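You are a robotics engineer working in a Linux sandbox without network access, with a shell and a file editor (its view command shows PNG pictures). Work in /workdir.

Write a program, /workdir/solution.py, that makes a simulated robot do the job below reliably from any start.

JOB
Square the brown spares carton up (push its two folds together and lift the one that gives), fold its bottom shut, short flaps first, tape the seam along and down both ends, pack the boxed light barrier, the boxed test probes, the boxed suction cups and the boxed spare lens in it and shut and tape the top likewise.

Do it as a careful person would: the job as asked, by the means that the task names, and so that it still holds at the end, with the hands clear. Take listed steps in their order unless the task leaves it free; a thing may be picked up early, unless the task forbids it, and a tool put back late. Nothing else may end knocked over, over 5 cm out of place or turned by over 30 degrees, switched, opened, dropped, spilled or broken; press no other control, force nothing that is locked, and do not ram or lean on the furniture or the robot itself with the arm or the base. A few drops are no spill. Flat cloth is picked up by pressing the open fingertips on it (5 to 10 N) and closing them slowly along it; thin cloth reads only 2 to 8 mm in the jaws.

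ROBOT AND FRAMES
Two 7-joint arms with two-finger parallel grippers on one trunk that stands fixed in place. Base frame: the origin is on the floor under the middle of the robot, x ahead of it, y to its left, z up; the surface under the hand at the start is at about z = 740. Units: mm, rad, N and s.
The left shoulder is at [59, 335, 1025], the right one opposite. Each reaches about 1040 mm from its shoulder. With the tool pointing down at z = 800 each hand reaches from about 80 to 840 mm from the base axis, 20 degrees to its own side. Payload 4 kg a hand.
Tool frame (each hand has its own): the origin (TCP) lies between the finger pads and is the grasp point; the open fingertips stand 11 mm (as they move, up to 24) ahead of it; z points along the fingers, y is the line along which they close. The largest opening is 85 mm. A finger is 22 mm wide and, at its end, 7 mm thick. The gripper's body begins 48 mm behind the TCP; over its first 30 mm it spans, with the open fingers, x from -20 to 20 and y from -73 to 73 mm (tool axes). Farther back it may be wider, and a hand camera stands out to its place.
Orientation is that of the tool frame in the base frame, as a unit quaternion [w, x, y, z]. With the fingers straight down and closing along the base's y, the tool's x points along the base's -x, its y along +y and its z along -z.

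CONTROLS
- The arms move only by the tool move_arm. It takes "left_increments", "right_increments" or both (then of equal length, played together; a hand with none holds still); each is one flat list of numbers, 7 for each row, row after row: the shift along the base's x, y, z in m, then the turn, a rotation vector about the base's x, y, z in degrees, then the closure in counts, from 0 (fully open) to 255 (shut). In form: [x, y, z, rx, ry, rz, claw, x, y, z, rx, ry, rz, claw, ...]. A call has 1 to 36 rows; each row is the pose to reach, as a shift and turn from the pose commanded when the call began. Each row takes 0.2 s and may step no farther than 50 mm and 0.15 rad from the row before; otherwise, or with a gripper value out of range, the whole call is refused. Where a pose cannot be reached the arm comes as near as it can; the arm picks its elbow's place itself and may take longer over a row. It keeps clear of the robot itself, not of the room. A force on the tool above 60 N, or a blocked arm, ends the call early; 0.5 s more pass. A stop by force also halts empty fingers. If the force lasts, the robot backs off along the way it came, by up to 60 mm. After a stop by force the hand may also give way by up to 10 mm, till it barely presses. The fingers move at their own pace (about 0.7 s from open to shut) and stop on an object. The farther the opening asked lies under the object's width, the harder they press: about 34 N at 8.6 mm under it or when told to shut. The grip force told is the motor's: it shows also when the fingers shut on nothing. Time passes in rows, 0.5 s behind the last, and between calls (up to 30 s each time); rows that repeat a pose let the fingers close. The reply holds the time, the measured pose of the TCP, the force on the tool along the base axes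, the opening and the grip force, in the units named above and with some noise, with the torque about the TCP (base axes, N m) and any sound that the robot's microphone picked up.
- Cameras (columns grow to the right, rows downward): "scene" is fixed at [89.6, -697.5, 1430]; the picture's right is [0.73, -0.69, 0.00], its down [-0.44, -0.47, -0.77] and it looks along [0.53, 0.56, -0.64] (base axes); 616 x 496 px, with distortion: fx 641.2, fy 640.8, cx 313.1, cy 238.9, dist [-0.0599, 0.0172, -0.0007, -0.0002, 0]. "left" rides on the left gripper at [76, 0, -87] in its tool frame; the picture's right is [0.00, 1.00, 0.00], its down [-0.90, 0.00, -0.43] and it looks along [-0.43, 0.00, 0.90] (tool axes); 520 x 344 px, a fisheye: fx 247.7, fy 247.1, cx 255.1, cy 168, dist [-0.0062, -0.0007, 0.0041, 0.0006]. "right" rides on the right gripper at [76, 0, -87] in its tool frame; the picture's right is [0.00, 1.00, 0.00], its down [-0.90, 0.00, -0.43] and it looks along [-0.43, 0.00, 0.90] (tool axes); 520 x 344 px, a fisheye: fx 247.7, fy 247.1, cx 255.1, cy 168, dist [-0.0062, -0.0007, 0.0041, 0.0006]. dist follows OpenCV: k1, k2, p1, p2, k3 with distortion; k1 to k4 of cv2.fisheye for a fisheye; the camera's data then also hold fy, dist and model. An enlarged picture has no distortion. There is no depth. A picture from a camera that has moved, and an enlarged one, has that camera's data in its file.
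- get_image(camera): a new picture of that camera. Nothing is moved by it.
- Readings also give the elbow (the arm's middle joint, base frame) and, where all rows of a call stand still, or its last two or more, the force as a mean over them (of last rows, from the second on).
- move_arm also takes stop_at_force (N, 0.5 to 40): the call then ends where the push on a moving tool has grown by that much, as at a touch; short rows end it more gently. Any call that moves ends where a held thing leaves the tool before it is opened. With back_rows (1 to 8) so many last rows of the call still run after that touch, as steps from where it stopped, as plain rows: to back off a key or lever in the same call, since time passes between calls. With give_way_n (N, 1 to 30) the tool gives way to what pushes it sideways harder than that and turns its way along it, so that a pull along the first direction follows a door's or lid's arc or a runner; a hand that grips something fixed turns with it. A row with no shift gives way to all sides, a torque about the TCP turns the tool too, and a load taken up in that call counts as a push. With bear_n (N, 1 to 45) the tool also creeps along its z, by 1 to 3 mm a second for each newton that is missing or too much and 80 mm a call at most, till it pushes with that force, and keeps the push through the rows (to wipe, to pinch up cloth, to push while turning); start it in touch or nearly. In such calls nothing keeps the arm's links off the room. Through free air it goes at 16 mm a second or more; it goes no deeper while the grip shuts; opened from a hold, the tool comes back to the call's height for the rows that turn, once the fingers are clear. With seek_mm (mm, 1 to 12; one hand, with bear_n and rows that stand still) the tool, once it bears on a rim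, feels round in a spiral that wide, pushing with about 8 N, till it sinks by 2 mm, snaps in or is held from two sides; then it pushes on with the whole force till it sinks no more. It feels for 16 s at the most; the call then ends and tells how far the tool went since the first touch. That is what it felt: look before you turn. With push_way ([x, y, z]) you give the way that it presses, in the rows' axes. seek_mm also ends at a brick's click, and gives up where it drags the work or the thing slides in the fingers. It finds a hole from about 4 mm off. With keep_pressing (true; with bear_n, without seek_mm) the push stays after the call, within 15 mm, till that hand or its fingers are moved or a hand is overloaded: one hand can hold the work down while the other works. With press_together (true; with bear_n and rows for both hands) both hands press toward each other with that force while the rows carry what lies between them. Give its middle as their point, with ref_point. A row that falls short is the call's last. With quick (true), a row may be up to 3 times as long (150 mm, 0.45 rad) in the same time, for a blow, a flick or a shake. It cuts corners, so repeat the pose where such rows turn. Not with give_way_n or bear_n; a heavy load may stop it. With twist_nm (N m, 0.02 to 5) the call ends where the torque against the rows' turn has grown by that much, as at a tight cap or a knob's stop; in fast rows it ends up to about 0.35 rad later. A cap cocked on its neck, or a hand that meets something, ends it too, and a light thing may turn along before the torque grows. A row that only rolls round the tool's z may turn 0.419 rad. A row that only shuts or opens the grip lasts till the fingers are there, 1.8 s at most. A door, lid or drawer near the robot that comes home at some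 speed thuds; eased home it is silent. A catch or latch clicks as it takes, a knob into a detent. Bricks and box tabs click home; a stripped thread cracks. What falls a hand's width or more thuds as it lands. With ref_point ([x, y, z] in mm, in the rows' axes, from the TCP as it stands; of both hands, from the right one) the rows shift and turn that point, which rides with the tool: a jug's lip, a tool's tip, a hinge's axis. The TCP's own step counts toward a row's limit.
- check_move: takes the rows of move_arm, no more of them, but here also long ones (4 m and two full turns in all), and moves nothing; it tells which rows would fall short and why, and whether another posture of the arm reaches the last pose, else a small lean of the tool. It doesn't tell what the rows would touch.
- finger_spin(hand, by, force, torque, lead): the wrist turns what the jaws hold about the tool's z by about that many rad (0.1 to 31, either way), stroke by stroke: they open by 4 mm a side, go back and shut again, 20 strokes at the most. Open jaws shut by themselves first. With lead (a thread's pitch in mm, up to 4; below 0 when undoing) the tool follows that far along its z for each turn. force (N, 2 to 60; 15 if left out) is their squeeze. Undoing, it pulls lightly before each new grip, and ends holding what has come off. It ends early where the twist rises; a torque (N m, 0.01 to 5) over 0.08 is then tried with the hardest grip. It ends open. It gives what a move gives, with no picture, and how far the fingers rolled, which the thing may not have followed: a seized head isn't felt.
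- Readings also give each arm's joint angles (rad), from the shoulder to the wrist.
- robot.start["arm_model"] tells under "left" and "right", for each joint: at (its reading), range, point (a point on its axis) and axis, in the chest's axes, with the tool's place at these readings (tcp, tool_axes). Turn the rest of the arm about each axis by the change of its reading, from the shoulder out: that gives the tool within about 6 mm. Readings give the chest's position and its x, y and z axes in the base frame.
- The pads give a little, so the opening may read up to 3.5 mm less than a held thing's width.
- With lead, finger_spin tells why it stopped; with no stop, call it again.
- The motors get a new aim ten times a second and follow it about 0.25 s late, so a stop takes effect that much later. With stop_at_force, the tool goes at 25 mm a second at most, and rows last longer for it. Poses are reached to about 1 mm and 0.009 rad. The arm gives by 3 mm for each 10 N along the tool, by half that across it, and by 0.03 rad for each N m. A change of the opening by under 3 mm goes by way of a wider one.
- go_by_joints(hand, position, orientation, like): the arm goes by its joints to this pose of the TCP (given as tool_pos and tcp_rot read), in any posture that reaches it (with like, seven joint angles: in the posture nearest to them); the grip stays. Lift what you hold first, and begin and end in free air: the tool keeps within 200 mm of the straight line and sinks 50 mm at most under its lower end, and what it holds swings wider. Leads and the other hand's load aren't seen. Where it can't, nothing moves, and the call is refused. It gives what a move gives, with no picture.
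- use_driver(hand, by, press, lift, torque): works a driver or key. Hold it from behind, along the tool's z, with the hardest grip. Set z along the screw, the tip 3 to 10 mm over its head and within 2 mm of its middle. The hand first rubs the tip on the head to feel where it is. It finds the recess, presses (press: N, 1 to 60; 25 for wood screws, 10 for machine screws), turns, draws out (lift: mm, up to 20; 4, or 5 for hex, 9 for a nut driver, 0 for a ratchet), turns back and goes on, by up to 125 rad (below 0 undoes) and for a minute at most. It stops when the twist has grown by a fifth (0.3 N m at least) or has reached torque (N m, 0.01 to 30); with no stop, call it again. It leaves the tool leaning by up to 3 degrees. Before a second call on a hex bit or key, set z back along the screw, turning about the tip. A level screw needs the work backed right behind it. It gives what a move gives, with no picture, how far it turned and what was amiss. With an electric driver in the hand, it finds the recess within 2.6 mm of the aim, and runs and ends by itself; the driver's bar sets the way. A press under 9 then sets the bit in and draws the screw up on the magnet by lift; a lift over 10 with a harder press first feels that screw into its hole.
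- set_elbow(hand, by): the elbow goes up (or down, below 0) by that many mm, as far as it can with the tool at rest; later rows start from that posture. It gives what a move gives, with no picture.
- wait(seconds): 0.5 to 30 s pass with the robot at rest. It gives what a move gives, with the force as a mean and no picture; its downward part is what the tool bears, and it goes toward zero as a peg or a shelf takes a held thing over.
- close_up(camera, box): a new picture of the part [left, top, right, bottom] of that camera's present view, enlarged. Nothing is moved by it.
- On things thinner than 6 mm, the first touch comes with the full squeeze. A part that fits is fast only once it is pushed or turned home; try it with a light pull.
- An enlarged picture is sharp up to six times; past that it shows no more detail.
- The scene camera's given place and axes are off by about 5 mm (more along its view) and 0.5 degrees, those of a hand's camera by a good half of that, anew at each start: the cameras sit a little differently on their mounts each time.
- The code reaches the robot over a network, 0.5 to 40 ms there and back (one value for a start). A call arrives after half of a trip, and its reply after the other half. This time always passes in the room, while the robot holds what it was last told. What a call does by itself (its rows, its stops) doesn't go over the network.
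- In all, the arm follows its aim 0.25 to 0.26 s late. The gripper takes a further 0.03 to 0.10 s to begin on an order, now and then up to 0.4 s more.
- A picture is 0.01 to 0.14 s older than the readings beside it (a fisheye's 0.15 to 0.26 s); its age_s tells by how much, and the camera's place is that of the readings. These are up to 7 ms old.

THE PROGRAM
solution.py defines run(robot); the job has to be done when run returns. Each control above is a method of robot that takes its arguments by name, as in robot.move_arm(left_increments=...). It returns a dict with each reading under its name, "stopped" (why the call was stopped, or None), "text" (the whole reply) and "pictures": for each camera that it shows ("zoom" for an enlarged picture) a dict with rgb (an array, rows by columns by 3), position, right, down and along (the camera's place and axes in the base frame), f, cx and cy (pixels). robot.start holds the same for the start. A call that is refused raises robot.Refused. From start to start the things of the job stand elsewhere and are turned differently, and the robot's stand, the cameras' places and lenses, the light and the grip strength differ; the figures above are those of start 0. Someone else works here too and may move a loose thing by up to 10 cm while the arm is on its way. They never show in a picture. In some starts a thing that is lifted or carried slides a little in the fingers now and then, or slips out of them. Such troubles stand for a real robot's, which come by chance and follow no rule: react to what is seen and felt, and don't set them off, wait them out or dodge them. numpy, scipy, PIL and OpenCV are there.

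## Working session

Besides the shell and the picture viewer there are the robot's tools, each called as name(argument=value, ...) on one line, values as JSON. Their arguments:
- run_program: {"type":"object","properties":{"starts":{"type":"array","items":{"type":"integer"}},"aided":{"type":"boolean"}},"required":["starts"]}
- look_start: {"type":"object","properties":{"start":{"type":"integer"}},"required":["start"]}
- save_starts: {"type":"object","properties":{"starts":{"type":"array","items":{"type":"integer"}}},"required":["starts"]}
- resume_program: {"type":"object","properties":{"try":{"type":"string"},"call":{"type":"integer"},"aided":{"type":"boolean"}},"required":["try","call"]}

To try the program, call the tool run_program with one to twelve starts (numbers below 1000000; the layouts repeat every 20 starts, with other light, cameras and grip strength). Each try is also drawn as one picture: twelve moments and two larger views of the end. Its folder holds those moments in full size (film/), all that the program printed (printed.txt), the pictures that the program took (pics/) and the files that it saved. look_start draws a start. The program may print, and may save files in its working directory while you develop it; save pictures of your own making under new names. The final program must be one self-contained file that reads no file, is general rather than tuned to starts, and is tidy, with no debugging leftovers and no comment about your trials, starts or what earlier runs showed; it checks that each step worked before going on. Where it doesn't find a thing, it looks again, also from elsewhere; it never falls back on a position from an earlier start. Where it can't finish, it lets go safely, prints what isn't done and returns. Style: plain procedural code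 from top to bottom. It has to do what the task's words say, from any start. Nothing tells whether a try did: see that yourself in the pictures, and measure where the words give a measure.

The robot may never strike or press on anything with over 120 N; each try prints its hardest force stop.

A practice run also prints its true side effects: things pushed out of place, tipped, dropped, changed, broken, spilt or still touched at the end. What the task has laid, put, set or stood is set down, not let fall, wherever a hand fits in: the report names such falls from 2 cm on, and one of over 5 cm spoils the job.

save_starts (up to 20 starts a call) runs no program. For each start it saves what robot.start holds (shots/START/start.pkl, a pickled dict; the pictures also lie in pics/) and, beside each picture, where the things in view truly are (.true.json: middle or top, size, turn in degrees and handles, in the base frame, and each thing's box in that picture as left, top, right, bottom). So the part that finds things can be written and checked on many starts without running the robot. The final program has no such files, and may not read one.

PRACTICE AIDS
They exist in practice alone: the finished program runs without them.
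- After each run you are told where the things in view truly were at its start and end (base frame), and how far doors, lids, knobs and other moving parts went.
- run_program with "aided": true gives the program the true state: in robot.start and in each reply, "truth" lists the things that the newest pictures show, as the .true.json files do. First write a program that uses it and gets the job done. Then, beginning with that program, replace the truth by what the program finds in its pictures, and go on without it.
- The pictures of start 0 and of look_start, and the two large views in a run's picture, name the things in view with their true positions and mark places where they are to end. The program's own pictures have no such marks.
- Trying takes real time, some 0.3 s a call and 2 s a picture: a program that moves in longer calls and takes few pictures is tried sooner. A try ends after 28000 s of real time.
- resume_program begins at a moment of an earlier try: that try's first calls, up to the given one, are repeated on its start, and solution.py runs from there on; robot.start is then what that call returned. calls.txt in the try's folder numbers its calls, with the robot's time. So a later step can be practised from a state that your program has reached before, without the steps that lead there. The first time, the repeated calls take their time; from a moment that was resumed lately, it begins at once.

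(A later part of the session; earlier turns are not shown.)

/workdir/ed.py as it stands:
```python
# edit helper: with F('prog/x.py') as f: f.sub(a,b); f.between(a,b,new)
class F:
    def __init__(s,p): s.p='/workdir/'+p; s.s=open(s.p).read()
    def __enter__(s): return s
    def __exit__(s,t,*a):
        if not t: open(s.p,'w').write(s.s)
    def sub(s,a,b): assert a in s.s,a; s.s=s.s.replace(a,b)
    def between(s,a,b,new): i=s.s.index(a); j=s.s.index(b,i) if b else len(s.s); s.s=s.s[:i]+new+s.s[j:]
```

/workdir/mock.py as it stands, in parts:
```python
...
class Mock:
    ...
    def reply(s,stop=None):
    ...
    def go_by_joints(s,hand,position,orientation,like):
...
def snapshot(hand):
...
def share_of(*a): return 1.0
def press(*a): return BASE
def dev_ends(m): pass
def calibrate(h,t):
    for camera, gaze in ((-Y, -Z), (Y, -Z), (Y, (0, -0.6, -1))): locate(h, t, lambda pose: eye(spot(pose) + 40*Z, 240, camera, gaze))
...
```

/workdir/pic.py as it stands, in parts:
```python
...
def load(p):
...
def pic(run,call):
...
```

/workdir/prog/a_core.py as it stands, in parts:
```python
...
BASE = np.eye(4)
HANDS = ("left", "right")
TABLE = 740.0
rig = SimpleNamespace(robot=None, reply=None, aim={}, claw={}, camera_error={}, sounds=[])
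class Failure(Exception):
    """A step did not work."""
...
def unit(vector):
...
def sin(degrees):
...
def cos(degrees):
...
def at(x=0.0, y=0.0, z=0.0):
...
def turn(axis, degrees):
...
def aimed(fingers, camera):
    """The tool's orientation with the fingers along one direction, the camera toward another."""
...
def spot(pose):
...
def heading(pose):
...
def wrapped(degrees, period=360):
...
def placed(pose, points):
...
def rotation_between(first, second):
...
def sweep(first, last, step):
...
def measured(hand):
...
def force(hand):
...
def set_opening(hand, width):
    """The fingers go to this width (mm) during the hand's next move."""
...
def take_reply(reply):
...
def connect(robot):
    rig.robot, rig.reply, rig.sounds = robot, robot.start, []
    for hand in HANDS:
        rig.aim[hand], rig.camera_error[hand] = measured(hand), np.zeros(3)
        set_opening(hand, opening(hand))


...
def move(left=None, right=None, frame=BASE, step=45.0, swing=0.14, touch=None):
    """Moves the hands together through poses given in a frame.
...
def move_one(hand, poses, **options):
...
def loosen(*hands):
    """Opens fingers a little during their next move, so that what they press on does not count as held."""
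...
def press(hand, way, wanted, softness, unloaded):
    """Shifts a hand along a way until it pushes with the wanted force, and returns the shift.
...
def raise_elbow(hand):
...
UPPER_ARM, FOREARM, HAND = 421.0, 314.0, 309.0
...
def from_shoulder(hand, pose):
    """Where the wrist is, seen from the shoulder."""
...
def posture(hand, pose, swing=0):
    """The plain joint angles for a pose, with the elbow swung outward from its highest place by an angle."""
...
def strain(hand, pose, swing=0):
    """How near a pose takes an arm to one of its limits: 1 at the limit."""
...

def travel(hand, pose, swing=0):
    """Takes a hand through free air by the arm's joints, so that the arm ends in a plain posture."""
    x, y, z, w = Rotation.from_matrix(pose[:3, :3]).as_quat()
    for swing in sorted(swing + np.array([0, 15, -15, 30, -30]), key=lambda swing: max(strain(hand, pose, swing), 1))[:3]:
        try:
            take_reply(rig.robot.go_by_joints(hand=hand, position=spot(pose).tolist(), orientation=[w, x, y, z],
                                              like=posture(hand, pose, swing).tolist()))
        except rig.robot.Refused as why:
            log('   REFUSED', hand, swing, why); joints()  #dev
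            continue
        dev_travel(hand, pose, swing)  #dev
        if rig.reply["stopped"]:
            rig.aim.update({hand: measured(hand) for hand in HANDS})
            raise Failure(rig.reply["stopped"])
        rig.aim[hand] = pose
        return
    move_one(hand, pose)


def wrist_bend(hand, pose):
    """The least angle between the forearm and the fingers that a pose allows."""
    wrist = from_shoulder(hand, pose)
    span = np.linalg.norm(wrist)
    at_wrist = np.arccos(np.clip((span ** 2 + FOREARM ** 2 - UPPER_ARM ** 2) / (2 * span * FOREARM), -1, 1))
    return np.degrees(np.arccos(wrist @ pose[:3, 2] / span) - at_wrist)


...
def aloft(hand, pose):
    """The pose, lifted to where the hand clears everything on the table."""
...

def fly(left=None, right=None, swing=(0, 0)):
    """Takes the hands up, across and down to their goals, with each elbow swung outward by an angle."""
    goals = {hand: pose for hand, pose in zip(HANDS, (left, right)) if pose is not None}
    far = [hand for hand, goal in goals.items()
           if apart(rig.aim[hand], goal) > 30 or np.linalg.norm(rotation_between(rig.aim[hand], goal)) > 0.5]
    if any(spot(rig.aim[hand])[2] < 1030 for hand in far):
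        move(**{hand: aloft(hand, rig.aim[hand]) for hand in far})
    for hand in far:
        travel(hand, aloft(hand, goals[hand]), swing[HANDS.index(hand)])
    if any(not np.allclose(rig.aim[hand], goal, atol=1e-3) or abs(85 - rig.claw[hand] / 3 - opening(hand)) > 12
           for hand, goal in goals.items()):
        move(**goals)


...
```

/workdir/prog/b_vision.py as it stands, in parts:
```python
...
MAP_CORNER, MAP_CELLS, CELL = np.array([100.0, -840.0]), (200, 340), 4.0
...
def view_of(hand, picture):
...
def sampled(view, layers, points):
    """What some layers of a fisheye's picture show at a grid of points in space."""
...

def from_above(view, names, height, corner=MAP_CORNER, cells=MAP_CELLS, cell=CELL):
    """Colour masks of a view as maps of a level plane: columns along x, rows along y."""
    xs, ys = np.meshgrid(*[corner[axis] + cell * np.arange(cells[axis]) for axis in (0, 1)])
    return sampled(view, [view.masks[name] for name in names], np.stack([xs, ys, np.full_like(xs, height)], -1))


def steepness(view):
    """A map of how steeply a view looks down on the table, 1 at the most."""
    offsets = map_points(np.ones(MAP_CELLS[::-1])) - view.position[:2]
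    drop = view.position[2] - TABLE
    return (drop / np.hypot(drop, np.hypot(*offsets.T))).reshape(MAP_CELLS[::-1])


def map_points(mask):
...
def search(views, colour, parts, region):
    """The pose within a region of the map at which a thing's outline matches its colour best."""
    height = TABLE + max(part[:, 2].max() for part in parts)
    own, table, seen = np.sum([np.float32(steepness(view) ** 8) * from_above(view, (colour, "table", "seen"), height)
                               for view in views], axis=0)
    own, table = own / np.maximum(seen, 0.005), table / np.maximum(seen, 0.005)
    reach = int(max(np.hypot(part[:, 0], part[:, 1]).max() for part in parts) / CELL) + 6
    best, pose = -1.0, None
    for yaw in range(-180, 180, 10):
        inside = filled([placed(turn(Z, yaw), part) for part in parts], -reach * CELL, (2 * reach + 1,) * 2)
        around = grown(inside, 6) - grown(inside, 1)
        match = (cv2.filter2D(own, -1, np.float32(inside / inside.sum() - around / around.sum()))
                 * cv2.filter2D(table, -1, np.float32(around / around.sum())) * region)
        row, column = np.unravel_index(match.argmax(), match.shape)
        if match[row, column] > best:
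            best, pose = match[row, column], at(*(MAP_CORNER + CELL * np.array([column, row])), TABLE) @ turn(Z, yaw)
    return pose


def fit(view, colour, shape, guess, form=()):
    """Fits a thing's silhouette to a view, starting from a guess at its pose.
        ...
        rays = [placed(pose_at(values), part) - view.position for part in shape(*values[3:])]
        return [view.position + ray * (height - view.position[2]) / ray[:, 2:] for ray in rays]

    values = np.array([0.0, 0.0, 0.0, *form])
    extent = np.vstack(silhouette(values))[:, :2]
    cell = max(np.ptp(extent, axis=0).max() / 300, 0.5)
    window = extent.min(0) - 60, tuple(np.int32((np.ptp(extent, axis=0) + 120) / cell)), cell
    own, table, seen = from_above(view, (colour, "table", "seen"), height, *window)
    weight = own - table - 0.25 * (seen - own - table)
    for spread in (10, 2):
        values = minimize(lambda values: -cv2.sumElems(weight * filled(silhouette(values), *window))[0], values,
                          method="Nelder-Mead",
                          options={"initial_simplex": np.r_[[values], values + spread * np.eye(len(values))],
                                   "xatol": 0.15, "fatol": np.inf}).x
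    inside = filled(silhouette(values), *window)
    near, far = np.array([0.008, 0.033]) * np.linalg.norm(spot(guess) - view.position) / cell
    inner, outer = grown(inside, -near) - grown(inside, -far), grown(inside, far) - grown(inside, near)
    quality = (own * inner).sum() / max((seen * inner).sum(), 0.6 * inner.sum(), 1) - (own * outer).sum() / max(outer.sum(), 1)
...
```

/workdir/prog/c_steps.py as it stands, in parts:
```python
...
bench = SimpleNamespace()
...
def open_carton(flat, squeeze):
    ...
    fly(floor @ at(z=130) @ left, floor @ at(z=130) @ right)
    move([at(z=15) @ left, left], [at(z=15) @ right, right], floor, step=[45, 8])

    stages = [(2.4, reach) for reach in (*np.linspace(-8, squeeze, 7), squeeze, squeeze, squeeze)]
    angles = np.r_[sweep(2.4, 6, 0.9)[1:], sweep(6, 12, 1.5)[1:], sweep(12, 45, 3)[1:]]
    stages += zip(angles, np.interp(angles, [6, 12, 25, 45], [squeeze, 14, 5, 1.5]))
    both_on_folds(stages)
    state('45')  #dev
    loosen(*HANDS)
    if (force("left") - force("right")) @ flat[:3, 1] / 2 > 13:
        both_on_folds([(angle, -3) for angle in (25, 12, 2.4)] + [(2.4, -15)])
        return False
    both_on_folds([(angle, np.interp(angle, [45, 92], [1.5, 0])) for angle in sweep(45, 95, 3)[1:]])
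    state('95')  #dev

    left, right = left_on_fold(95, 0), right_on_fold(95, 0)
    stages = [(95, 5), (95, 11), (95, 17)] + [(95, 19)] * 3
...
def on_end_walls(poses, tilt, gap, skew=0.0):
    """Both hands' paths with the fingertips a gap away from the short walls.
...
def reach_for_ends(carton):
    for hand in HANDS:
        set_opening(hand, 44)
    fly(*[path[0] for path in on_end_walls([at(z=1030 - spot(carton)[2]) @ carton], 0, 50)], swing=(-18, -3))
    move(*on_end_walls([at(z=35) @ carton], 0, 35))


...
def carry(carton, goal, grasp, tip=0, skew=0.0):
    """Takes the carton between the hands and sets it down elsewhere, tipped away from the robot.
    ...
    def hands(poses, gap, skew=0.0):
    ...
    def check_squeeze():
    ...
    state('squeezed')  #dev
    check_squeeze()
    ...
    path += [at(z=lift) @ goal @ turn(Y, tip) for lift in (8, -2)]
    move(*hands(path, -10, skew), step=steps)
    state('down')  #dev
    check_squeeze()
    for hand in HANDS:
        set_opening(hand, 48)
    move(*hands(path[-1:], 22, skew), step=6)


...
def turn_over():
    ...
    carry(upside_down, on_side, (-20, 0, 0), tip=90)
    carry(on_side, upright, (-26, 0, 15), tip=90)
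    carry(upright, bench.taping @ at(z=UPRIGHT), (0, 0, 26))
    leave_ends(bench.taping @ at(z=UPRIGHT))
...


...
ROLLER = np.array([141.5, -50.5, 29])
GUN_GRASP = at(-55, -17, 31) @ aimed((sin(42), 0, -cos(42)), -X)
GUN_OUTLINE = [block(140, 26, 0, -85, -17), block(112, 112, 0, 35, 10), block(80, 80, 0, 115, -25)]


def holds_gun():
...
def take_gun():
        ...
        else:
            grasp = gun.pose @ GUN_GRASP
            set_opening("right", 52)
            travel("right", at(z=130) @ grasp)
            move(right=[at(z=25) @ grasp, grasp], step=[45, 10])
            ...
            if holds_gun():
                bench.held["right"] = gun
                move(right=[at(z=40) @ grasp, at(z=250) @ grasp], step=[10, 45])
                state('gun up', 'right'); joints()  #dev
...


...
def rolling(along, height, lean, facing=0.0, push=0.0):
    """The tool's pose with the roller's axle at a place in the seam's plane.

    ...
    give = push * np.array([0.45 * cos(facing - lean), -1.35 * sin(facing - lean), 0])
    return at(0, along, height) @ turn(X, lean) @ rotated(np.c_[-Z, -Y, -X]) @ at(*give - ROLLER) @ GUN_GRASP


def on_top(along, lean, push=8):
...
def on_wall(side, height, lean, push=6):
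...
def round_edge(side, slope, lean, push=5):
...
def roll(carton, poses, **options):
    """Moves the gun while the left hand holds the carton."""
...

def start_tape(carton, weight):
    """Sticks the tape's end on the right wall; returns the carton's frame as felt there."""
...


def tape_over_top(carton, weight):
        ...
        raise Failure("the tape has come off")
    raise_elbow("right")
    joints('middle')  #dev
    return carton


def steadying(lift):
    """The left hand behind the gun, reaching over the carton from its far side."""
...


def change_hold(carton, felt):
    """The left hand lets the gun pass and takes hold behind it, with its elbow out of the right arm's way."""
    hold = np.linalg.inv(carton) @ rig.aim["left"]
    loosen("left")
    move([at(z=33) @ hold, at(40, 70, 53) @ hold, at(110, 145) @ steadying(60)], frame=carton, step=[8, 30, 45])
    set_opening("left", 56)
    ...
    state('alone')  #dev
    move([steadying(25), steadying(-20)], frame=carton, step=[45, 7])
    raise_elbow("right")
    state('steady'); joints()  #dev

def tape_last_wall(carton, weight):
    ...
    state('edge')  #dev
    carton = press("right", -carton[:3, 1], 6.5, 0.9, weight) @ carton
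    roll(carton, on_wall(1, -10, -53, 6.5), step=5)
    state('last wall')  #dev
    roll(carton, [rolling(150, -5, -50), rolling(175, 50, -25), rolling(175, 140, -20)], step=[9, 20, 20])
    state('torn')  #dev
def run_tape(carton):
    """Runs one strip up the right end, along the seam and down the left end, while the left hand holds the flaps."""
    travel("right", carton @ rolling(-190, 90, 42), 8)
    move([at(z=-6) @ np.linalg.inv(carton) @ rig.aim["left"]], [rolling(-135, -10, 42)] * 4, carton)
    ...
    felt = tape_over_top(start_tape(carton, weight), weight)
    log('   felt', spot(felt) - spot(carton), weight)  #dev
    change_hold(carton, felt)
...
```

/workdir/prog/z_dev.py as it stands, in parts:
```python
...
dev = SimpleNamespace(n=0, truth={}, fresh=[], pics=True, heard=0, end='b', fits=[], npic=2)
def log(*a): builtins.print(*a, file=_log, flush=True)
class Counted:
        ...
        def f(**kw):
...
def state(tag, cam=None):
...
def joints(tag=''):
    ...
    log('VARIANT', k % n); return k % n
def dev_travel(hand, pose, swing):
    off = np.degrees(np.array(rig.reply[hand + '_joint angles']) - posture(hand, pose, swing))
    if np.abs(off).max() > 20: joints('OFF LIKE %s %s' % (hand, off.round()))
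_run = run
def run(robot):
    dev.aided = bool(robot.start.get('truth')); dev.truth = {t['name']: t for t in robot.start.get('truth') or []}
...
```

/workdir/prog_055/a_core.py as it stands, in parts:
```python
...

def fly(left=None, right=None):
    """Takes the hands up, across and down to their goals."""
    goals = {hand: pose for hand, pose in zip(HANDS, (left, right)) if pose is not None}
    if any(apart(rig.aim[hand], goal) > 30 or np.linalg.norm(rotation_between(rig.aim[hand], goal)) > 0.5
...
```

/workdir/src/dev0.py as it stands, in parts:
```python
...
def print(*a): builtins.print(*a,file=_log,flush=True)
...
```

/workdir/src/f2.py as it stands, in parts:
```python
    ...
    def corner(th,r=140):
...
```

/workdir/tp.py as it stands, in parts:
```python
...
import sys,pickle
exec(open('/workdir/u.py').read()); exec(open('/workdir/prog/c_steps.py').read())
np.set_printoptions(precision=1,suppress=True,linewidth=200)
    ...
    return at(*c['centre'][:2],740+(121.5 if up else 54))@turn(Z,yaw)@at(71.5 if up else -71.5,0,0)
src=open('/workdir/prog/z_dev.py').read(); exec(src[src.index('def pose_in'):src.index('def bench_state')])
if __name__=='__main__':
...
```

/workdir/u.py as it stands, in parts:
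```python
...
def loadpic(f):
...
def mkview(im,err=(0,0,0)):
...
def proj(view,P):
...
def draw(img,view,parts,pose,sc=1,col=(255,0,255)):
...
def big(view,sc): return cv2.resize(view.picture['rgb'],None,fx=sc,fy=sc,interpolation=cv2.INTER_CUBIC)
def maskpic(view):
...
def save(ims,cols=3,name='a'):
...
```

View /workdir/v/a.png

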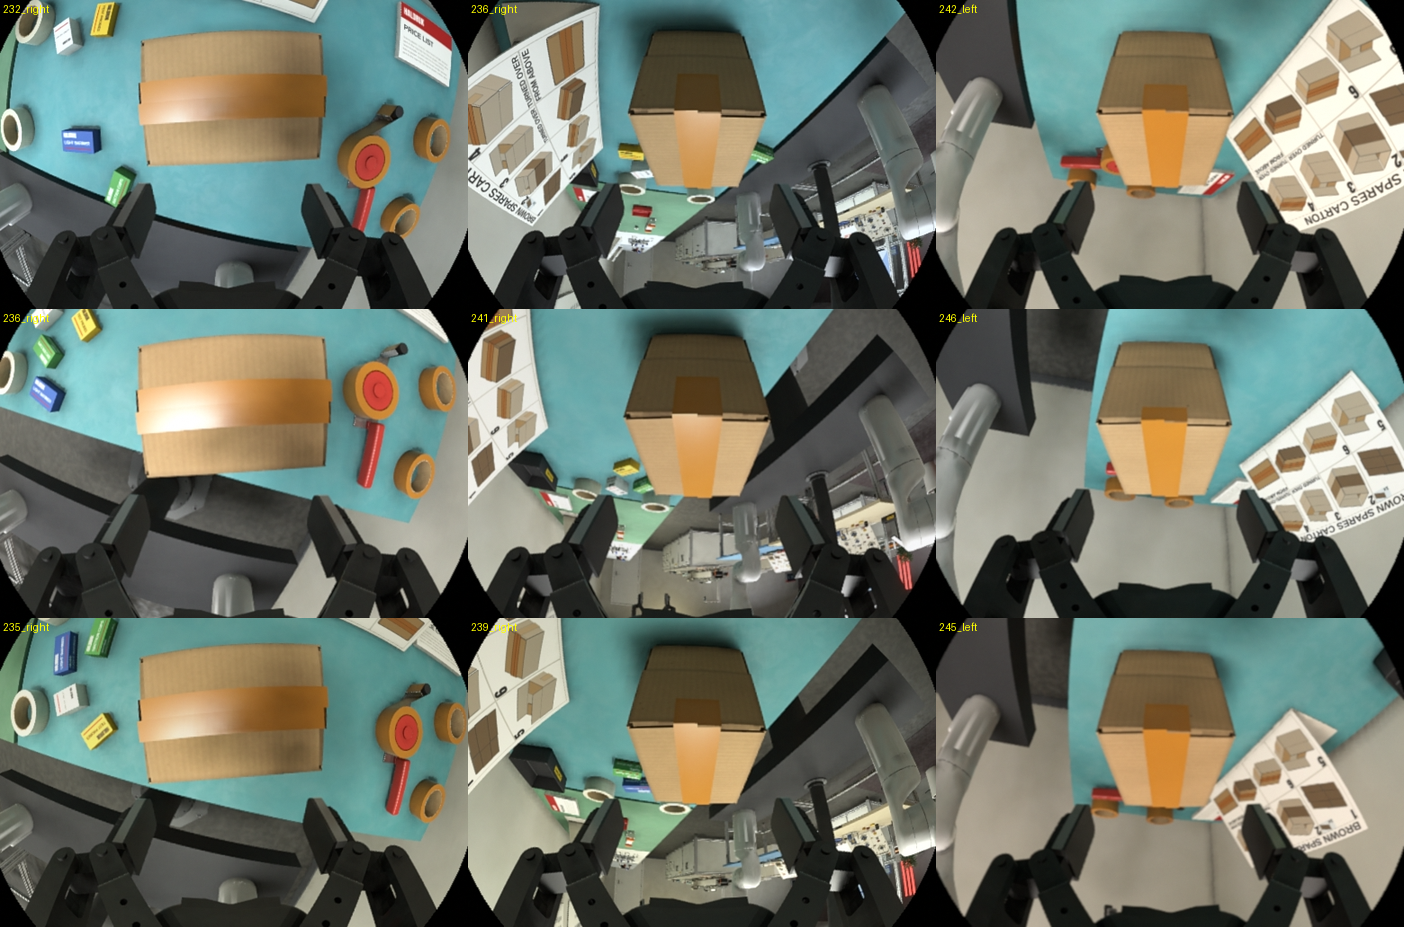

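```bash
cd /workdir; cat u.py | head -60; grep -n "get_image" runs/056_start9/calls.txt | sed -n '22,28p'; python3 - <<'EOF'
import pickle
F=pickle.load(open('/workdir/runs/056_start9/fits.pkl','rb'))
print([(i,f['name'][:6],round(f['q'],2)) for i,f in enumerate(F)][-6:])
EOF
```

```text
# offline helpers on top of prog/
import os,json,glob,pickle,time
from PIL import Image
for f in ('a_core','b_vision'): exec(open(f'/workdir/prog/{f}.py').read())
np.set_printoptions(precision=1,suppress=True,linewidth=200)
def loadpic(f):
    im=json.load(open(f[:-4]+'.json')); im['rgb']=np.array(Image.open(f).convert('RGB')); return im
def mkview(im,err=(0,0,0)):
    ax=np.array([im['right'],im['down'],im['along']])
    return SimpleNamespace(picture=im,axes=ax,position=np.array(im['position'])+err,masks=colour_masks(im['rgb']))
def proj(view,P):
    r=(np.asarray(P,float)-view.position)@view.axes.T; rad=np.hypot(r[:,0],r[:,1])+1e-9; a=np.arctan2(rad,r[:,2]); p=view.picture
    s=a*np.polyval([*p['dist'][::-1],1],a*a)/rad
    return np.c_[p['f']*s*r[:,0]+p['cx'],p['fy']*s*r[:,1]+p['cy']]
def draw(img,view,parts,pose,sc=1,col=(255,0,255)):
    for part in parts:
        P=placed(pose,part); h=P[:,2].max(); r=P-view.position; Q=view.position+r*(h-view.position[2])/r[:,2:]
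        H=Q[cv2.convexHull(np.float32(Q[:,:2]),returnPoints=False).ravel()]
        D=np.vstack([np.linspace(a,b,12) for a,b in zip(H,np.roll(H,-1,0))])
        cv2.polylines(img,[np.int32(((proj(view,D)+.5)*sc-.5)*16)],True,col,1,cv2.LINE_AA,4)
def big(view,sc): return cv2.resize(view.picture['rgb'],None,fx=sc,fy=sc,interpolation=cv2.INTER_CUBIC)
def maskpic(view):
    o=np.zeros_like(view.picture['rgb']); o[view.masks['seen']]=90
    for n,c in dict(table=(0,120,130),white=(255,255,255),brown=(150,100,50),red=(255,0,0),orange=(255,150,0),blue=(0,0,255),yellow=(255,255,0),green=(0,220,0)).items(): o[view.masks[n]]=c
    return o
def save(ims,cols=3,name='a'):
    h=max(i.shape[0] for i in ims); w=max(i.shape[1] for i in ims); W=np.zeros((h*((len(ims)+cols-1)//cols),w*cols,3),np.uint8)
    for k,i in enumerate(ims): W[k//cols*h:k//cols*h+i.shape[0],k%cols*w:k%cols*w+i.shape[1]]=i
    Image.fromarray(W).save(f'/workdir/v/{name}.png')
if os.path.exists('/workdir/v/a.png'): os.remove('/workdir/v/a.png')
155:155 325.6 s get_image
160:160 338.9 s get_image
175:175 376.1 s get_image
180:180 387.9 s get_image
184:184 393.4 s get_image
188:188 400.6 s get_image
195:195 419.7 s get_image
[(12, 'carton', np.float64(0.98)), (13, 'carton', np.float64(0.94)), (14, 'carton', np.float64(0.92)), (15, 'carton', np.float64(0.8)), (16, 'carton', np.float64(0.95)), (17, 'tape g', np.float64(0.98))]
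```

```bash
cd /workdir; cat > /tmp/v1.py <<'EOF'
exec(open('/workdir/u.py').read()); exec(open('/workdir/pic.py').read().split("if __name__")[0])
ims=[]
for s in (9,17):
    F=pickle.load(open(f'/workdir/runs/056_start{s}/fits.pkl','rb')); P=[loadpic(p) for p in sorted(glob.glob(f'/workdir/runs/056_start{s}/pics/*.png'))]
    f=[f for f in F if len(f['parts'])==3][0]; im=[p for p in P if np.allclose(p['position'],f['given'],atol=.06)][0]
    v=mkview(im,f['position']-np.array(f['given'])); a=big(v,1.3); draw(a,v,f['parts'],f['pose'],1.3); draw(a,v,f['parts'],f['guess'],1.3,(0,255,0)); ims+=[a,cv2.resize(maskpic(v),None,fx=1.3,fy=1.3)]
save(ims,2)
EOF
python3 /tmp/v1.py
```

```text
(no output)
```

View /workdir/v/a.png

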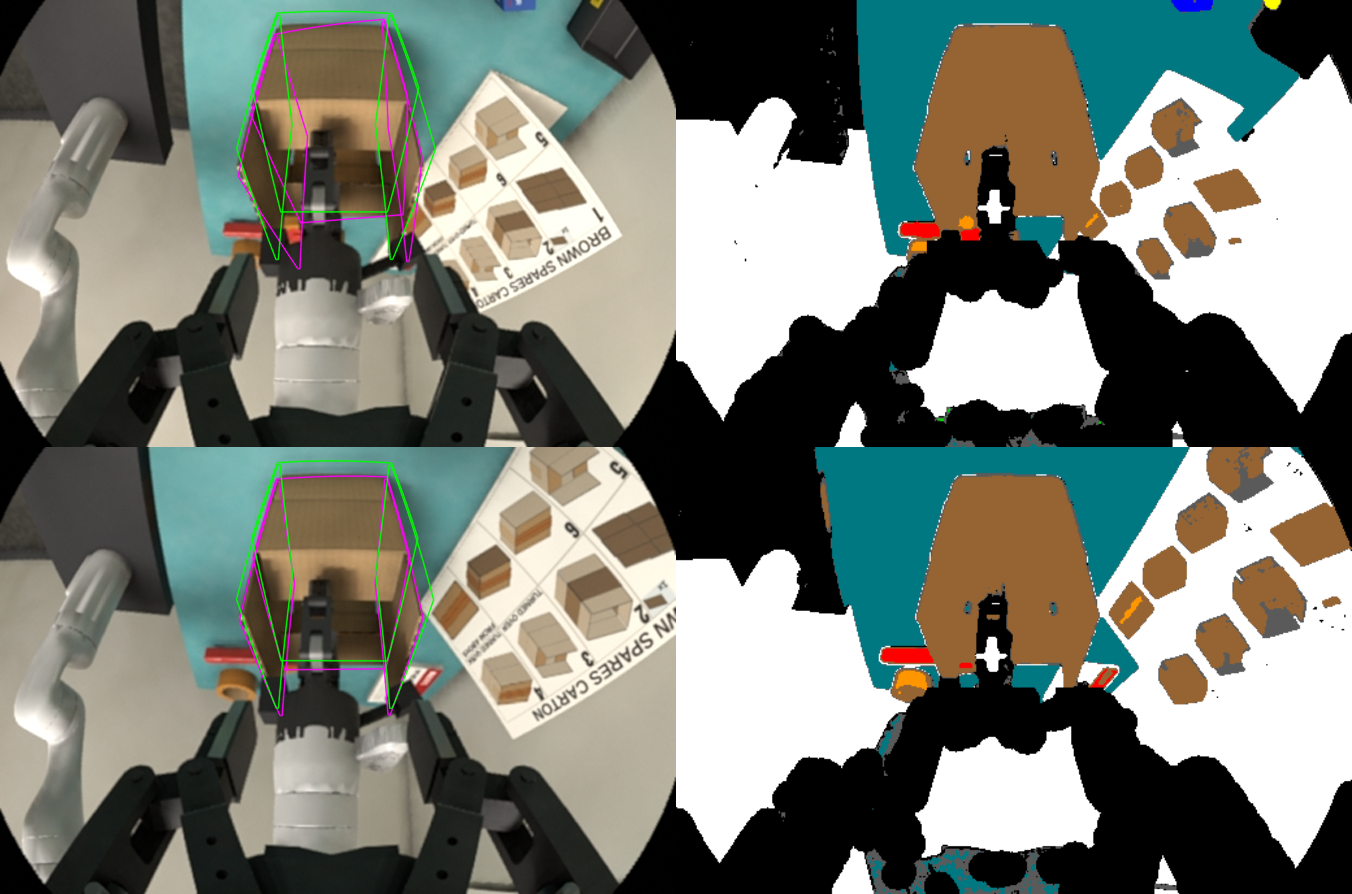

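```bash
cd /workdir; cat > refit.py <<'EOF'
# offline: refits the stored fits of some runs with the present fit() and prints errors against the logged truth
import sys,re
exec(open('/workdir/u.py').read())
for d in sys.argv[2:]:
    F=pickle.load(open(d+'/fits.pkl','rb')); P=[(p,json.load(open(p[:-4]+'.json'))) for p in sorted(glob.glob(d+'/pics/*.png'))]
    L=[l for l in open(d+'/log.txt') if l.startswith('   fit') and 'q9.00' not in l]; out=[]
    for f,l in zip(F,L):
        if sys.argv[1]=='half' and len(f['parts'])!=3: continue
        m=re.search(r'err \[\s*(\S+)\s+(\S+?)\s*\] (\S+)',l)
        if not m: continue
        e=np.array([float(x) for x in m.groups()]); im=loadpic([p for p,j in P if np.allclose(j['position'],f['given'],atol=.06)][0 if 1 else -1])
        v=mkview(im,f['position']-np.array(f['given'])); r=fit(v,f['colour'],lambda:f['parts'],f['guess'])
        e2=e+np.r_[spot(r.pose)[:2]-spot(f['pose'])[:2],wrapped(heading(r.pose)-heading(f['pose']))]
        print(d[-7:],f['name'][-6:],len(f['parts']),'old',e,'q%.2f'%f['q'],'new',e2,'q%.2f'%r.quality)
EOF
cat > e1.py <<'EOF'
from ed import F
with F('prog/b_vision.py') as f:
    f.sub('''def steepness(view):
    """A map of how steeply a view looks down on the table, 1 at the most."""
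    offsets = map_points(np.ones(MAP_CELLS[::-1])) - view.position[:2]
    drop = view.position[2] - TABLE
    return (drop / np.hypot(drop, np.hypot(*offsets.T))).reshape(MAP_CELLS[::-1])
''','''def steepness(view, height=TABLE, corner=MAP_CORNER, cells=MAP_CELLS, cell=CELL):
    """A map of how steeply a view looks down on a level plane, 1 at the most."""
    rays = level_grid(height, corner, cells, cell) - view.position
    return np.float32(-rays[..., 2] / np.linalg.norm(rays, axis=-1))
''')
    f.sub('''def from_above(view, names, height, corner=MAP_CORNER, cells=MAP_CELLS, cell=CELL):
    """Colour masks of a view as maps of a level plane: columns along x, rows along y."""
    xs, ys = np.meshgrid(*[corner[axis] + cell * np.arange(cells[axis]) for axis in (0, 1)])
    return sampled(view, [view.masks[name] for name in names], np.stack([xs, ys, np.full_like(xs, height)], -1))
''','''def level_grid(height, corner, cells, cell):
    xs, ys = np.meshgrid(*[corner[axis] + cell * np.arange(cells[axis]) for axis in (0, 1)])
    return np.stack([xs, ys, np.full_like(xs, height)], -1)


def from_above(view, names, height, corner=MAP_CORNER, cells=MAP_CELLS, cell=CELL):
    """Colour masks of a view as maps of a level plane: columns along x, rows along y."""
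    return sampled(view, [view.masks[name] for name in names], level_grid(height, corner, cells, cell))
''')
    f.sub('np.float32(steepness(view) ** 8) *','steepness(view) ** 8 *')
    f.sub('''    weight = own - table - 0.25 * (seen - own - table)
''','''    weight = (own - table - 0.25 * (seen - own - table)) * steepness(view, height, *window) ** 3
''')
EOF
python3 e1.py; python3 refit.py half runs/056_start*; python3 refit.py all runs/056_start{9,41} | cut -c1-110
```

```text
start17 carton 3 old [-1.8 -4.3  0.3] q0.87 new [-2.  -5.8 -0.5] q0.85
start19 carton 3 old [ 1.1 -6.2  1.4] q0.92 new [ 0.5 -5.4  0.9] q0.92
start19 carton 3 old [-2.6 -2.9 -0.6] q0.84 new [-1.5 -2.9  0.1] q0.83
start41 carton 3 old [ 2.2 -3.7  2. ] q0.90 new [ 2.  -3.   1.6] q0.89
start41 carton 3 old [-1.8  0.3  0. ] q0.89 new [-0.9 -2.7  0.1] q0.86
_start9 carton 3 old [8.4 0.3 7. ] q0.80 new [ 2.9 -4.2  1.9] q0.80
_start9 pe gun 2 old [ 4.6 -0.1 -0.4] q0.98 new [ 4.6 -0.1 -0.4] q0.98
_start9 pe gun 2 old [-2.  -2.4 -0.3] q0.92 new [-2.3 -2.4 -0.3] q0.92
_start9 e lens 1 old [-2.6 -4.3 -0.3] q0.99 new [-2.5 -4.4 -0.5] q0.99
_start9 e lens 1 old [ 1.5  2.3 -0.5] q0.98 new [ 1.5  2.3 -0.5] q0.98
_start9 arrier 1 old [ 0.1 -0.9 -0.2] q0.94 new [ 0.1 -0.9 -0.1] q0.94
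_start9 probes 1 old [-0.3 -0.7  0. ] q0.98 new [-0.5 -0.8  0.3] q0.98
_start9 n cups 1 old [ 0.  -1.1 -0.2] q0.82 new [ 0.  -1.1 -0.3] q0.82
_start9 n cups 1 old [ 0.3 -1.2  0.2] q0.82 new [ 0.3 -1.2  0.1] q0.82
_start9 e lens 1 old [-0.2 -1.5 -0.3] q0.98 new [-0.2 -1.5 -0.4] q0.98
_start9 carton 1 old [ 0.  -0.6  0.1] q0.98 new [-0.  -0.5  0.1] q0.98
_start9 carton 1 old [ 0.5 -1.8  0.1] q0.98 new [ 0.5 -1.7  0.1] q0.98
_start9 carton 1 old [ 0.8 -1.4 -0.1] q0.98 new [ 0.9 -1.5 -0.1] q0.98
_start9 carton 1 old [-0.9  2.2 -0.5] q0.94 new [-0.7  1.7 -0.8] q0.94
_start9 carton 1 old [ 0.9 -0.1  0.1] q0.92 new [ 0.8  0.1 -0. ] q0.92
_start9 carton 3 old [8.4 0.3 7. ] q0.80 new [ 2.9 -4.2  1.9] q0.80
_start9 carton 1 old [0.7 0.5 0.3] q0.95 new [ 0.8  0.9 -0.2] q0.94
_start9 pe gun 2 old [ 1.4 -1.3 -0.5] q0.98 new [ 1.2 -1.3 -0.3] q0.98
start41 pe gun 2 old [ 2.9 -4.6  0.1] q0.99 new [ 3.  -4.6  0.2] q0.99
start41 pe gun 2 old [-0.6  4.2 -0.2] q0.93 new [-0.6  4.2 -0.2] q0.93
start41 arrier 1 old [-1.8 -2.  -0.3] q0.91 new [-1.9 -2.  -0.3] q0.91
start41 arrier 1 old [-0.3 -0.8 -0.1] q0.91 new [-0.3 -0.8 -0.1] q0.91
start41 carton 1 old [1.  1.6 0.6] q0.99 new [0.7 1.6 0.5] q0.99
start41 probes 1 old [-1.1 -0.9  0.4] q0.93 new [-1.1 -0.9  0.7] q0.93
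start41 n cups 1 old [-0.8 -1.3  0. ] q0.81 new [-0.6 -1.6 -0.4] q0.82
start41 e lens 1 old [-1.7  0.1 -0.2] q0.97 new [-1.6  0.1 -0.2] q0.97
start41 carton 1 old [1.3 1.7 0.2] q0.99 new [1.  1.6 0.3] q0.99
start41 carton 1 old [ 1.   1.1 -0. ] q0.98 new [0.5 1.4 0.2] q0.98
start41 carton 1 old [-2.6  1.9 -0.1] q0.96 new [-2.1  1.3  0.1] q0.96
start41 carton 1 old [-0.1  1.   0.4] q0.92 new [-0.2  0.8  0.4] q0.92
start41 carton 3 old [ 2.2 -3.7  2. ] q0.90 new [ 2.  -3.   1.6] q0.89
start41 carton 1 old [-0.5  0.2 -0.1] q0.94 new [-0.3  0.9  0.2] q0.94
start41 pe gun 2 old [1.3 0.1 0.2] q0.99 new [1.5 0.1 0.2] q0.99
start41 pe gun 2 old [ 1.3 -0.1  0.5] q1.00 new [ 1.3 -0.   0.5] q1.00
start41 carton 1 old [-0.1  1.5  0.3] q0.90 new [0.2 1.1 0.6] q0.90
start41 carton 1 old [0.1 1.6 0.3] q0.89 new [0.3 1.5 0.4] q0.89
start41 carton 1 old [-0.5 -0.7  0. ] q0.91 new [-0.3 -0.7 -0. ] q0.92
start41 arrier 1 old [-1.7 -2.1 -0.4] q0.93 new [-1.7 -2.1 -0.4] q0.93
start41 carton 1 old [-0.6  0.3 -0.2] q0.92 new [-0.5  0.3 -0.2] q0.92
start41 probes 1 old [-1.1 -1.6  0.5] q0.95 new [-0.9 -1.7  0. ] q0.95
start41 carton 1 old [-0.7  0.2  0. ] q0.91 new [-0.6  0.1 -0.2] q0.91
start41 n cups 1 old [-0.9 -1.2  0.4] q0.83 new [-0.9 -1.2  0.2] q0.83
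start41 carton 1 old [-0.7  0.5 -0.4] q0.91 new [-0.7  0.4 -0.5] q0.91
start41 e lens 1 old [-1.1 -0.1 -0.3] q0.97 new [-1.2 -0.   0.5] q0.97
start41 carton 1 old [-1.1  0.2 -0.2] q0.91 new [-1.1  0.2 -0.3] q0.91
start41 carton 1 old [ 0.5  2.  -0.1] q0.92 new [ 0.6  1.9 -0.1] q0.92
start41 carton 3 old [-1.8  0.3  0. ] q0.89 new [-0.9 -2.7  0.1] q0.86
start41 carton 1 old [-0.1  1.4  0.4] q0.90 new [-0.3  1.6  0.3] q0.90
start41 pe gun 2 old [ 1.4 -0.   0.4] q1.00 new [ 1.3 -0.   0.4] q1.00
```

```bash
cd /workdir; cat > e1.py <<'EOF'
from ed import F
with F('prog/a_core.py') as f:
    f.between('def travel(hand, pose, swing=0):','def wrist_bend(hand, pose):','''def go_by_joints(hand, pose, angles):
    """Returns whether the arm found a way to the pose."""
    x, y, z, w = Rotation.from_matrix(pose[:3, :3]).as_quat()
    try:
        take_reply(rig.robot.go_by_joints(hand=hand, position=spot(pose).tolist(), orientation=[w, x, y, z],
                                          like=angles.tolist()))
    except rig.robot.Refused as why:
        log('   REFUSED', hand, np.degrees(angles).round(), why); joints()  #dev
        return False
    dev_travel(hand, angles)  #dev
    if rig.reply["stopped"]:
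        rig.aim.update({hand: measured(hand) for hand in HANDS})
        raise Failure(rig.reply["stopped"])
    rig.aim[hand] = pose
    return True


def untwist(hand):
    """Stands the upper arm upright, where its two rolling joints can unwind without moving the hand."""
    wrist = from_shoulder(hand, rig.aim[hand])
    pose = at(*np.r_[unit(wrist[:2]) * 312, UPPER_ARM - 40] - wrist) @ rig.aim[hand]
    for twist in (rig.reply[hand + "_joint angles"][2], 0):
        go_by_joints(hand, pose, posture(hand, pose) + twist * np.array([1, 0, 1, 0, 0, 0, 0]))
    joints('UNTWISTED')  #dev


def travel(hand, pose, swing=0):
    """Takes a hand through free air by the arm's joints, so that the arm ends in a plain posture."""
    if abs(rig.reply[hand + "_joint angles"][2]) > 2.2:
        untwist(hand)
    swings = sorted(swing + np.array([0, 15, -15, 30, -30]), key=lambda swing: max(strain(hand, pose, swing), 1))
    if not any(go_by_joints(hand, pose, posture(hand, pose, swing)) for swing in swings[:3]):
        move_one(hand, pose)


''')
    f.sub('''def fly(left=None, right=None, swing=(0, 0)):
    """Takes the hands up, across and down to their goals, with each elbow swung outward by an angle."""
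''','''def fly(left=None, right=None):
    """Takes the hands up, across and down to their goals."""
''')
    f.sub('''        travel(hand, aloft(hand, goals[hand]), swing[HANDS.index(hand)])
''','''        travel(hand, aloft(hand, goals[hand]))
''')
with F('prog/z_dev.py') as f:
    f.between('def dev_travel(hand, pose, swing):','_run = run','''def dev_travel(hand, angles):
    off = np.degrees(np.array(rig.reply[hand + '_joint angles']) - angles)
    if np.abs(off).max() > 20: joints('OFF LIKE %s %s' % (hand, off.round()))
''')
with F('prog/c_steps.py') as f:
    f.sub('''    for hand in HANDS:
        set_opening(hand, 44)
    fly(*[path[0] for path in on_end_walls([at(z=1030 - spot(carton)[2]) @ carton], 0, 50)], swing=(-18, -3))
''','''    """Brings the hands to both ends of the carton, with the elbows where the wrists can tip it."""
    fly(*[path[0] for path in on_end_walls([at(z=1030 - spot(carton)[2]) @ carton], 0, 50)])
    for hand, swing in zip(HANDS, (-18, -3)):
        travel(hand, rig.aim[hand], swing)
        set_opening(hand, 41)
''')
    f.sub('''        set_opening(hand, 44)
    move(*[near + shut''','''        set_opening(hand, 41)
    move(*[near + shut''')
    f.sub('''    move(*hands(path, -10, skew), step=steps)
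    state('down')  #dev
    check_squeeze()
    for hand in HANDS:
        set_opening(hand, 48)
''','''    loosen(*HANDS)
    move(*hands(path, -10, skew), step=steps)
    state('down')  #dev
    check_squeeze()
    loosen(*HANDS)
''')
    f.sub('''    carry(on_side, upright, (-26, 0, 15), tip=90)
''','''    reach_for_ends(on_side)
    carry(on_side, upright, (-26, 0, 15), tip=90)
''')
    # the gun's grasp
    f.sub('''GUN_GRASP = at(-55, -17, 31) @ aimed((sin(42), 0, -cos(42)), -X)
''','''GUN_GRASP = at(-55, -17, 31) @ aimed((sin(42), 0, -cos(42)), -X)
GUN_TAPE = [(141, -50), (120, -48), (100, -46), (80, -44), (35, -44), (0, -30)]
''')
    f.sub('''                bench.held["right"] = gun
''','''                bench.held["right"], gun.grasp = gun, GUN_GRASP
''')
    f.sub('''    grasp = gun.pose @ GUN_GRASP
    travel("right", at(z=250) @ grasp)
''','''    grasp = gun.pose @ gun.grasp
    travel("right", at(z=250) @ grasp)
''')
    f.sub('''at(*give - ROLLER) @ GUN_GRASP''','''at(*give - ROLLER) @ bench.gun.grasp''')
    f.between('def start_tape(carton, weight):','def steadying(lift):','''def check_gun(carton):
    """Holds the gun up before the left camera and finds how far it has tipped in the fingers."""
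    move(right=rolling(-190, 105, 42), frame=carton)
    view = snapshot("left")
    grid = np.array([[(x, y, ROLLER[2] + across) for across in range(-39, 40, 2)] for x, y in GUN_TAPE])
    on_tape = np.abs(grid[0, :, 2] - ROLLER[2]) < 25

    def match(grasp):
        tape, = sampled(view, [view.masks["orange"]], placed(measured("right") @ np.linalg.inv(grasp), grid))
        return tape[:, on_tape].mean() - tape[:, ~on_tape].mean()

    grasp = max((GUN_GRASP @ turn(Y, angle) for angle in sweep(-20, 20, 0.5)), key=match)
    log('   gun tipped %.1f match %.2f' % (np.degrees(rotation_between(grasp, GUN_GRASP))[1], match(grasp))); dev_gun()  #dev
    if not holds_gun():
        raise Failure("the tape gun has slipped out")
    if match(grasp) > 0.25:
        bench.gun.grasp = grasp


def tape_runs():
    """Whether the tape was heard to unwind since the last question, and has not torn since."""
    sounds, rig.sounds = [sound for sound in rig.sounds if sound in ("rip", "snap")], []
    dev.heard = 0  #dev
    return sounds[-1:] == ["rip"]


def start_tape(carton, weight):
    """Sticks the tape on the right wall and rolls up it and over the edge to the middle of the seam.

    Returns the carton's frame as it was felt on the way, or None if the tape did not hold.
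    """
    roll(carton, [rolling(-135, -10, 42)] + [on_wall(-1, -5, 42)] * 3, step=[45, 5, 5, 5])
    carton = press("right", carton[:3, 1], 7, 0.8, weight) @ carton
    tape_runs()
    roll(carton, on_wall(-1, 32, 42), step=5)
    state('start')  #dev
    if not tape_runs():
        return None
    path = [round_edge(-1, slope, slope * 0.6 - 12) for slope in sweep(90, 0, 7.5)]
    roll(carton, path + [on_top(-78, -12)] * 3, step=6)
    state('corner')  #dev
    carton = press("right", -Z, 8, 0.5, weight) @ carton
    tape_runs()
    roll(carton, on_top(15, -10), step=9)
    state('middle')  #dev
    return carton if tape_runs() else None


''')
    f.sub('''    hold = np.linalg.inv(carton) @ rig.aim["left"]
    loosen("left")
''','''    raise_elbow("right")
    joints('middle')  #dev
    hold = np.linalg.inv(carton) @ rig.aim["left"]
    loosen("left")
''')
    f.sub('''    move([steadying(25), steadying(-20)], frame=carton, step=[45, 7])
''','''    move([steadying(25), steadying(0), at(y=8) @ steadying(-21)], frame=carton, step=[45, 7, 7])
''')
    f.between('''    carton = press("right", -carton[:3, 1], 6.5, 0.9, weight) @ carton''','''    roll(carton, [rolling(150''','''    for height in (12, -4, -10):
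        carton = press("right", -carton[:3, 1], 6, 0.9, weight) @ carton
        roll(carton, [on_wall(1, height, -53)] * 2, step=5)
        state('last wall')  #dev
''')
    f.between('''    travel("right", carton @ rolling(-190, 90, 42), 8)''','''    log('   felt',''','''    travel("right", carton @ rolling(-190, 105, 42), 8)
    move(at(z=-6) @ rig.aim["left"])
    for _ in range(4):
        check_gun(carton)
        weight = force("right")
        felt = start_tape(carton, weight)
        if felt is not None:
            break
        move(right=at(*-25 * carton[:3, 1] + 25 * Z) @ rig.aim["right"], step=10)
    else:
        raise Failure("the tape does not stick")
''')
with F('prog/z_dev.py') as f:
    f.sub('''_run = run
''','''def dev_gun():
    g = [t for t in dev.fresh if t['name'] == 'red tape gun']
    if g:
        G = measured('right') @ np.linalg.inv(GUN_GRASP); c = placed(np.linalg.inv(G), g[0]['centre'])
        log('   gun truly', c, 'by tilt %.1f by yaw %.1f' % ((g[0]['tilt'] - np.degrees(np.arccos(G[2, 2]))) / cos(42), wrapped(heading(G) - g[0]['yaw']) / sin(42)))
_run = run
''')
with F('mock.py') as f:
    f.sub("def press(*a): return BASE\n","def press(*a): return BASE\ndef tape_runs(): return True\n")
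EOF
python3 e1.py;  ./mk.sh a_core.py b_vision.py c_steps.py z_dev.py; cat > /tmp/v2.py <<'EOF'
exec(open('/workdir/tp.py').read().split("if __name__")[0])
d='/workdir/runs/058_start9'; C0=load('/workdir/runs/056_start9/calls.pkl'); r=[c for c in C0 if c[0]==209][0]
rig.reply=r[3]; rig.camera_error=r[4]['err']
view=view_of('left',loadpic(sorted(glob.glob(d+'/pics/*left.png'))[-2]))
grid = np.array([[(x, y, ROLLER[2] + across) for across in range(-39, 40, 2)] for x, y in GUN_TAPE])
on_tape = np.abs(grid[0, :, 2] - ROLLER[2]) < 25
def match(grasp):
    tape, = sampled(view, [view.masks["orange"]], placed(measured("right") @ np.linalg.inv(grasp), grid))
    return tape[:, on_tape].mean() - tape[:, ~on_tape].mean()
for a in range(-14,15,1): print(a,'%.1f %.2f'%(np.degrees(rotation_between(GUN_GRASP@turn(Y,a),GUN_GRASP))[1],match(GUN_GRASP@turn(Y,a))),end='; ')
g=max((GUN_GRASP @ turn(Y, angle) for angle in sweep(-20, 20, 0.5)), key=match)
a=big(view,4); 
for p in proj(view,placed(measured("right") @ np.linalg.inv(g), grid[:,[7,32]].reshape(-1,3))): cv2.circle(a,tuple(np.int32((p+.5)*4)),2,(0,255,0),-1)
save([a[750:1250,800:1400],cv2.resize(maskpic(view),None,fx=4,fy=4,interpolation=0)[750:1250,800:1400]],2)
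EOF
python3 /tmp/v2.py
```

```text
-14 14.0 -0.02; -13 13.0 0.05; -12 12.0 0.14; -11 11.0 0.23; -10 10.0 0.29; -9 9.0 0.34; -8 8.0 0.37; -7 7.0 0.40; -6 6.0 0.39; -5 5.0 0.35; -4 4.0 0.28; -3 3.0 0.19; -2 2.0 0.15; -1 1.0 0.12; 0 0.0 0.09; 1 -1.0 0.05; 2 -2.0 -0.01; 3 -3.0 -0.06; 4 -4.0 -0.12; 5 -5.0 -0.16; 6 -6.0 -0.17; 7 -7.0 -0.17; 8 -8.0 -0.17; 9 -9.0 -0.18; 10 -10.0 -0.18; 11 -11.0 -0.17; 12 -12.0 -0.15; 13 -13.0 -0.13; 14 -14.0 -0.13; 
```

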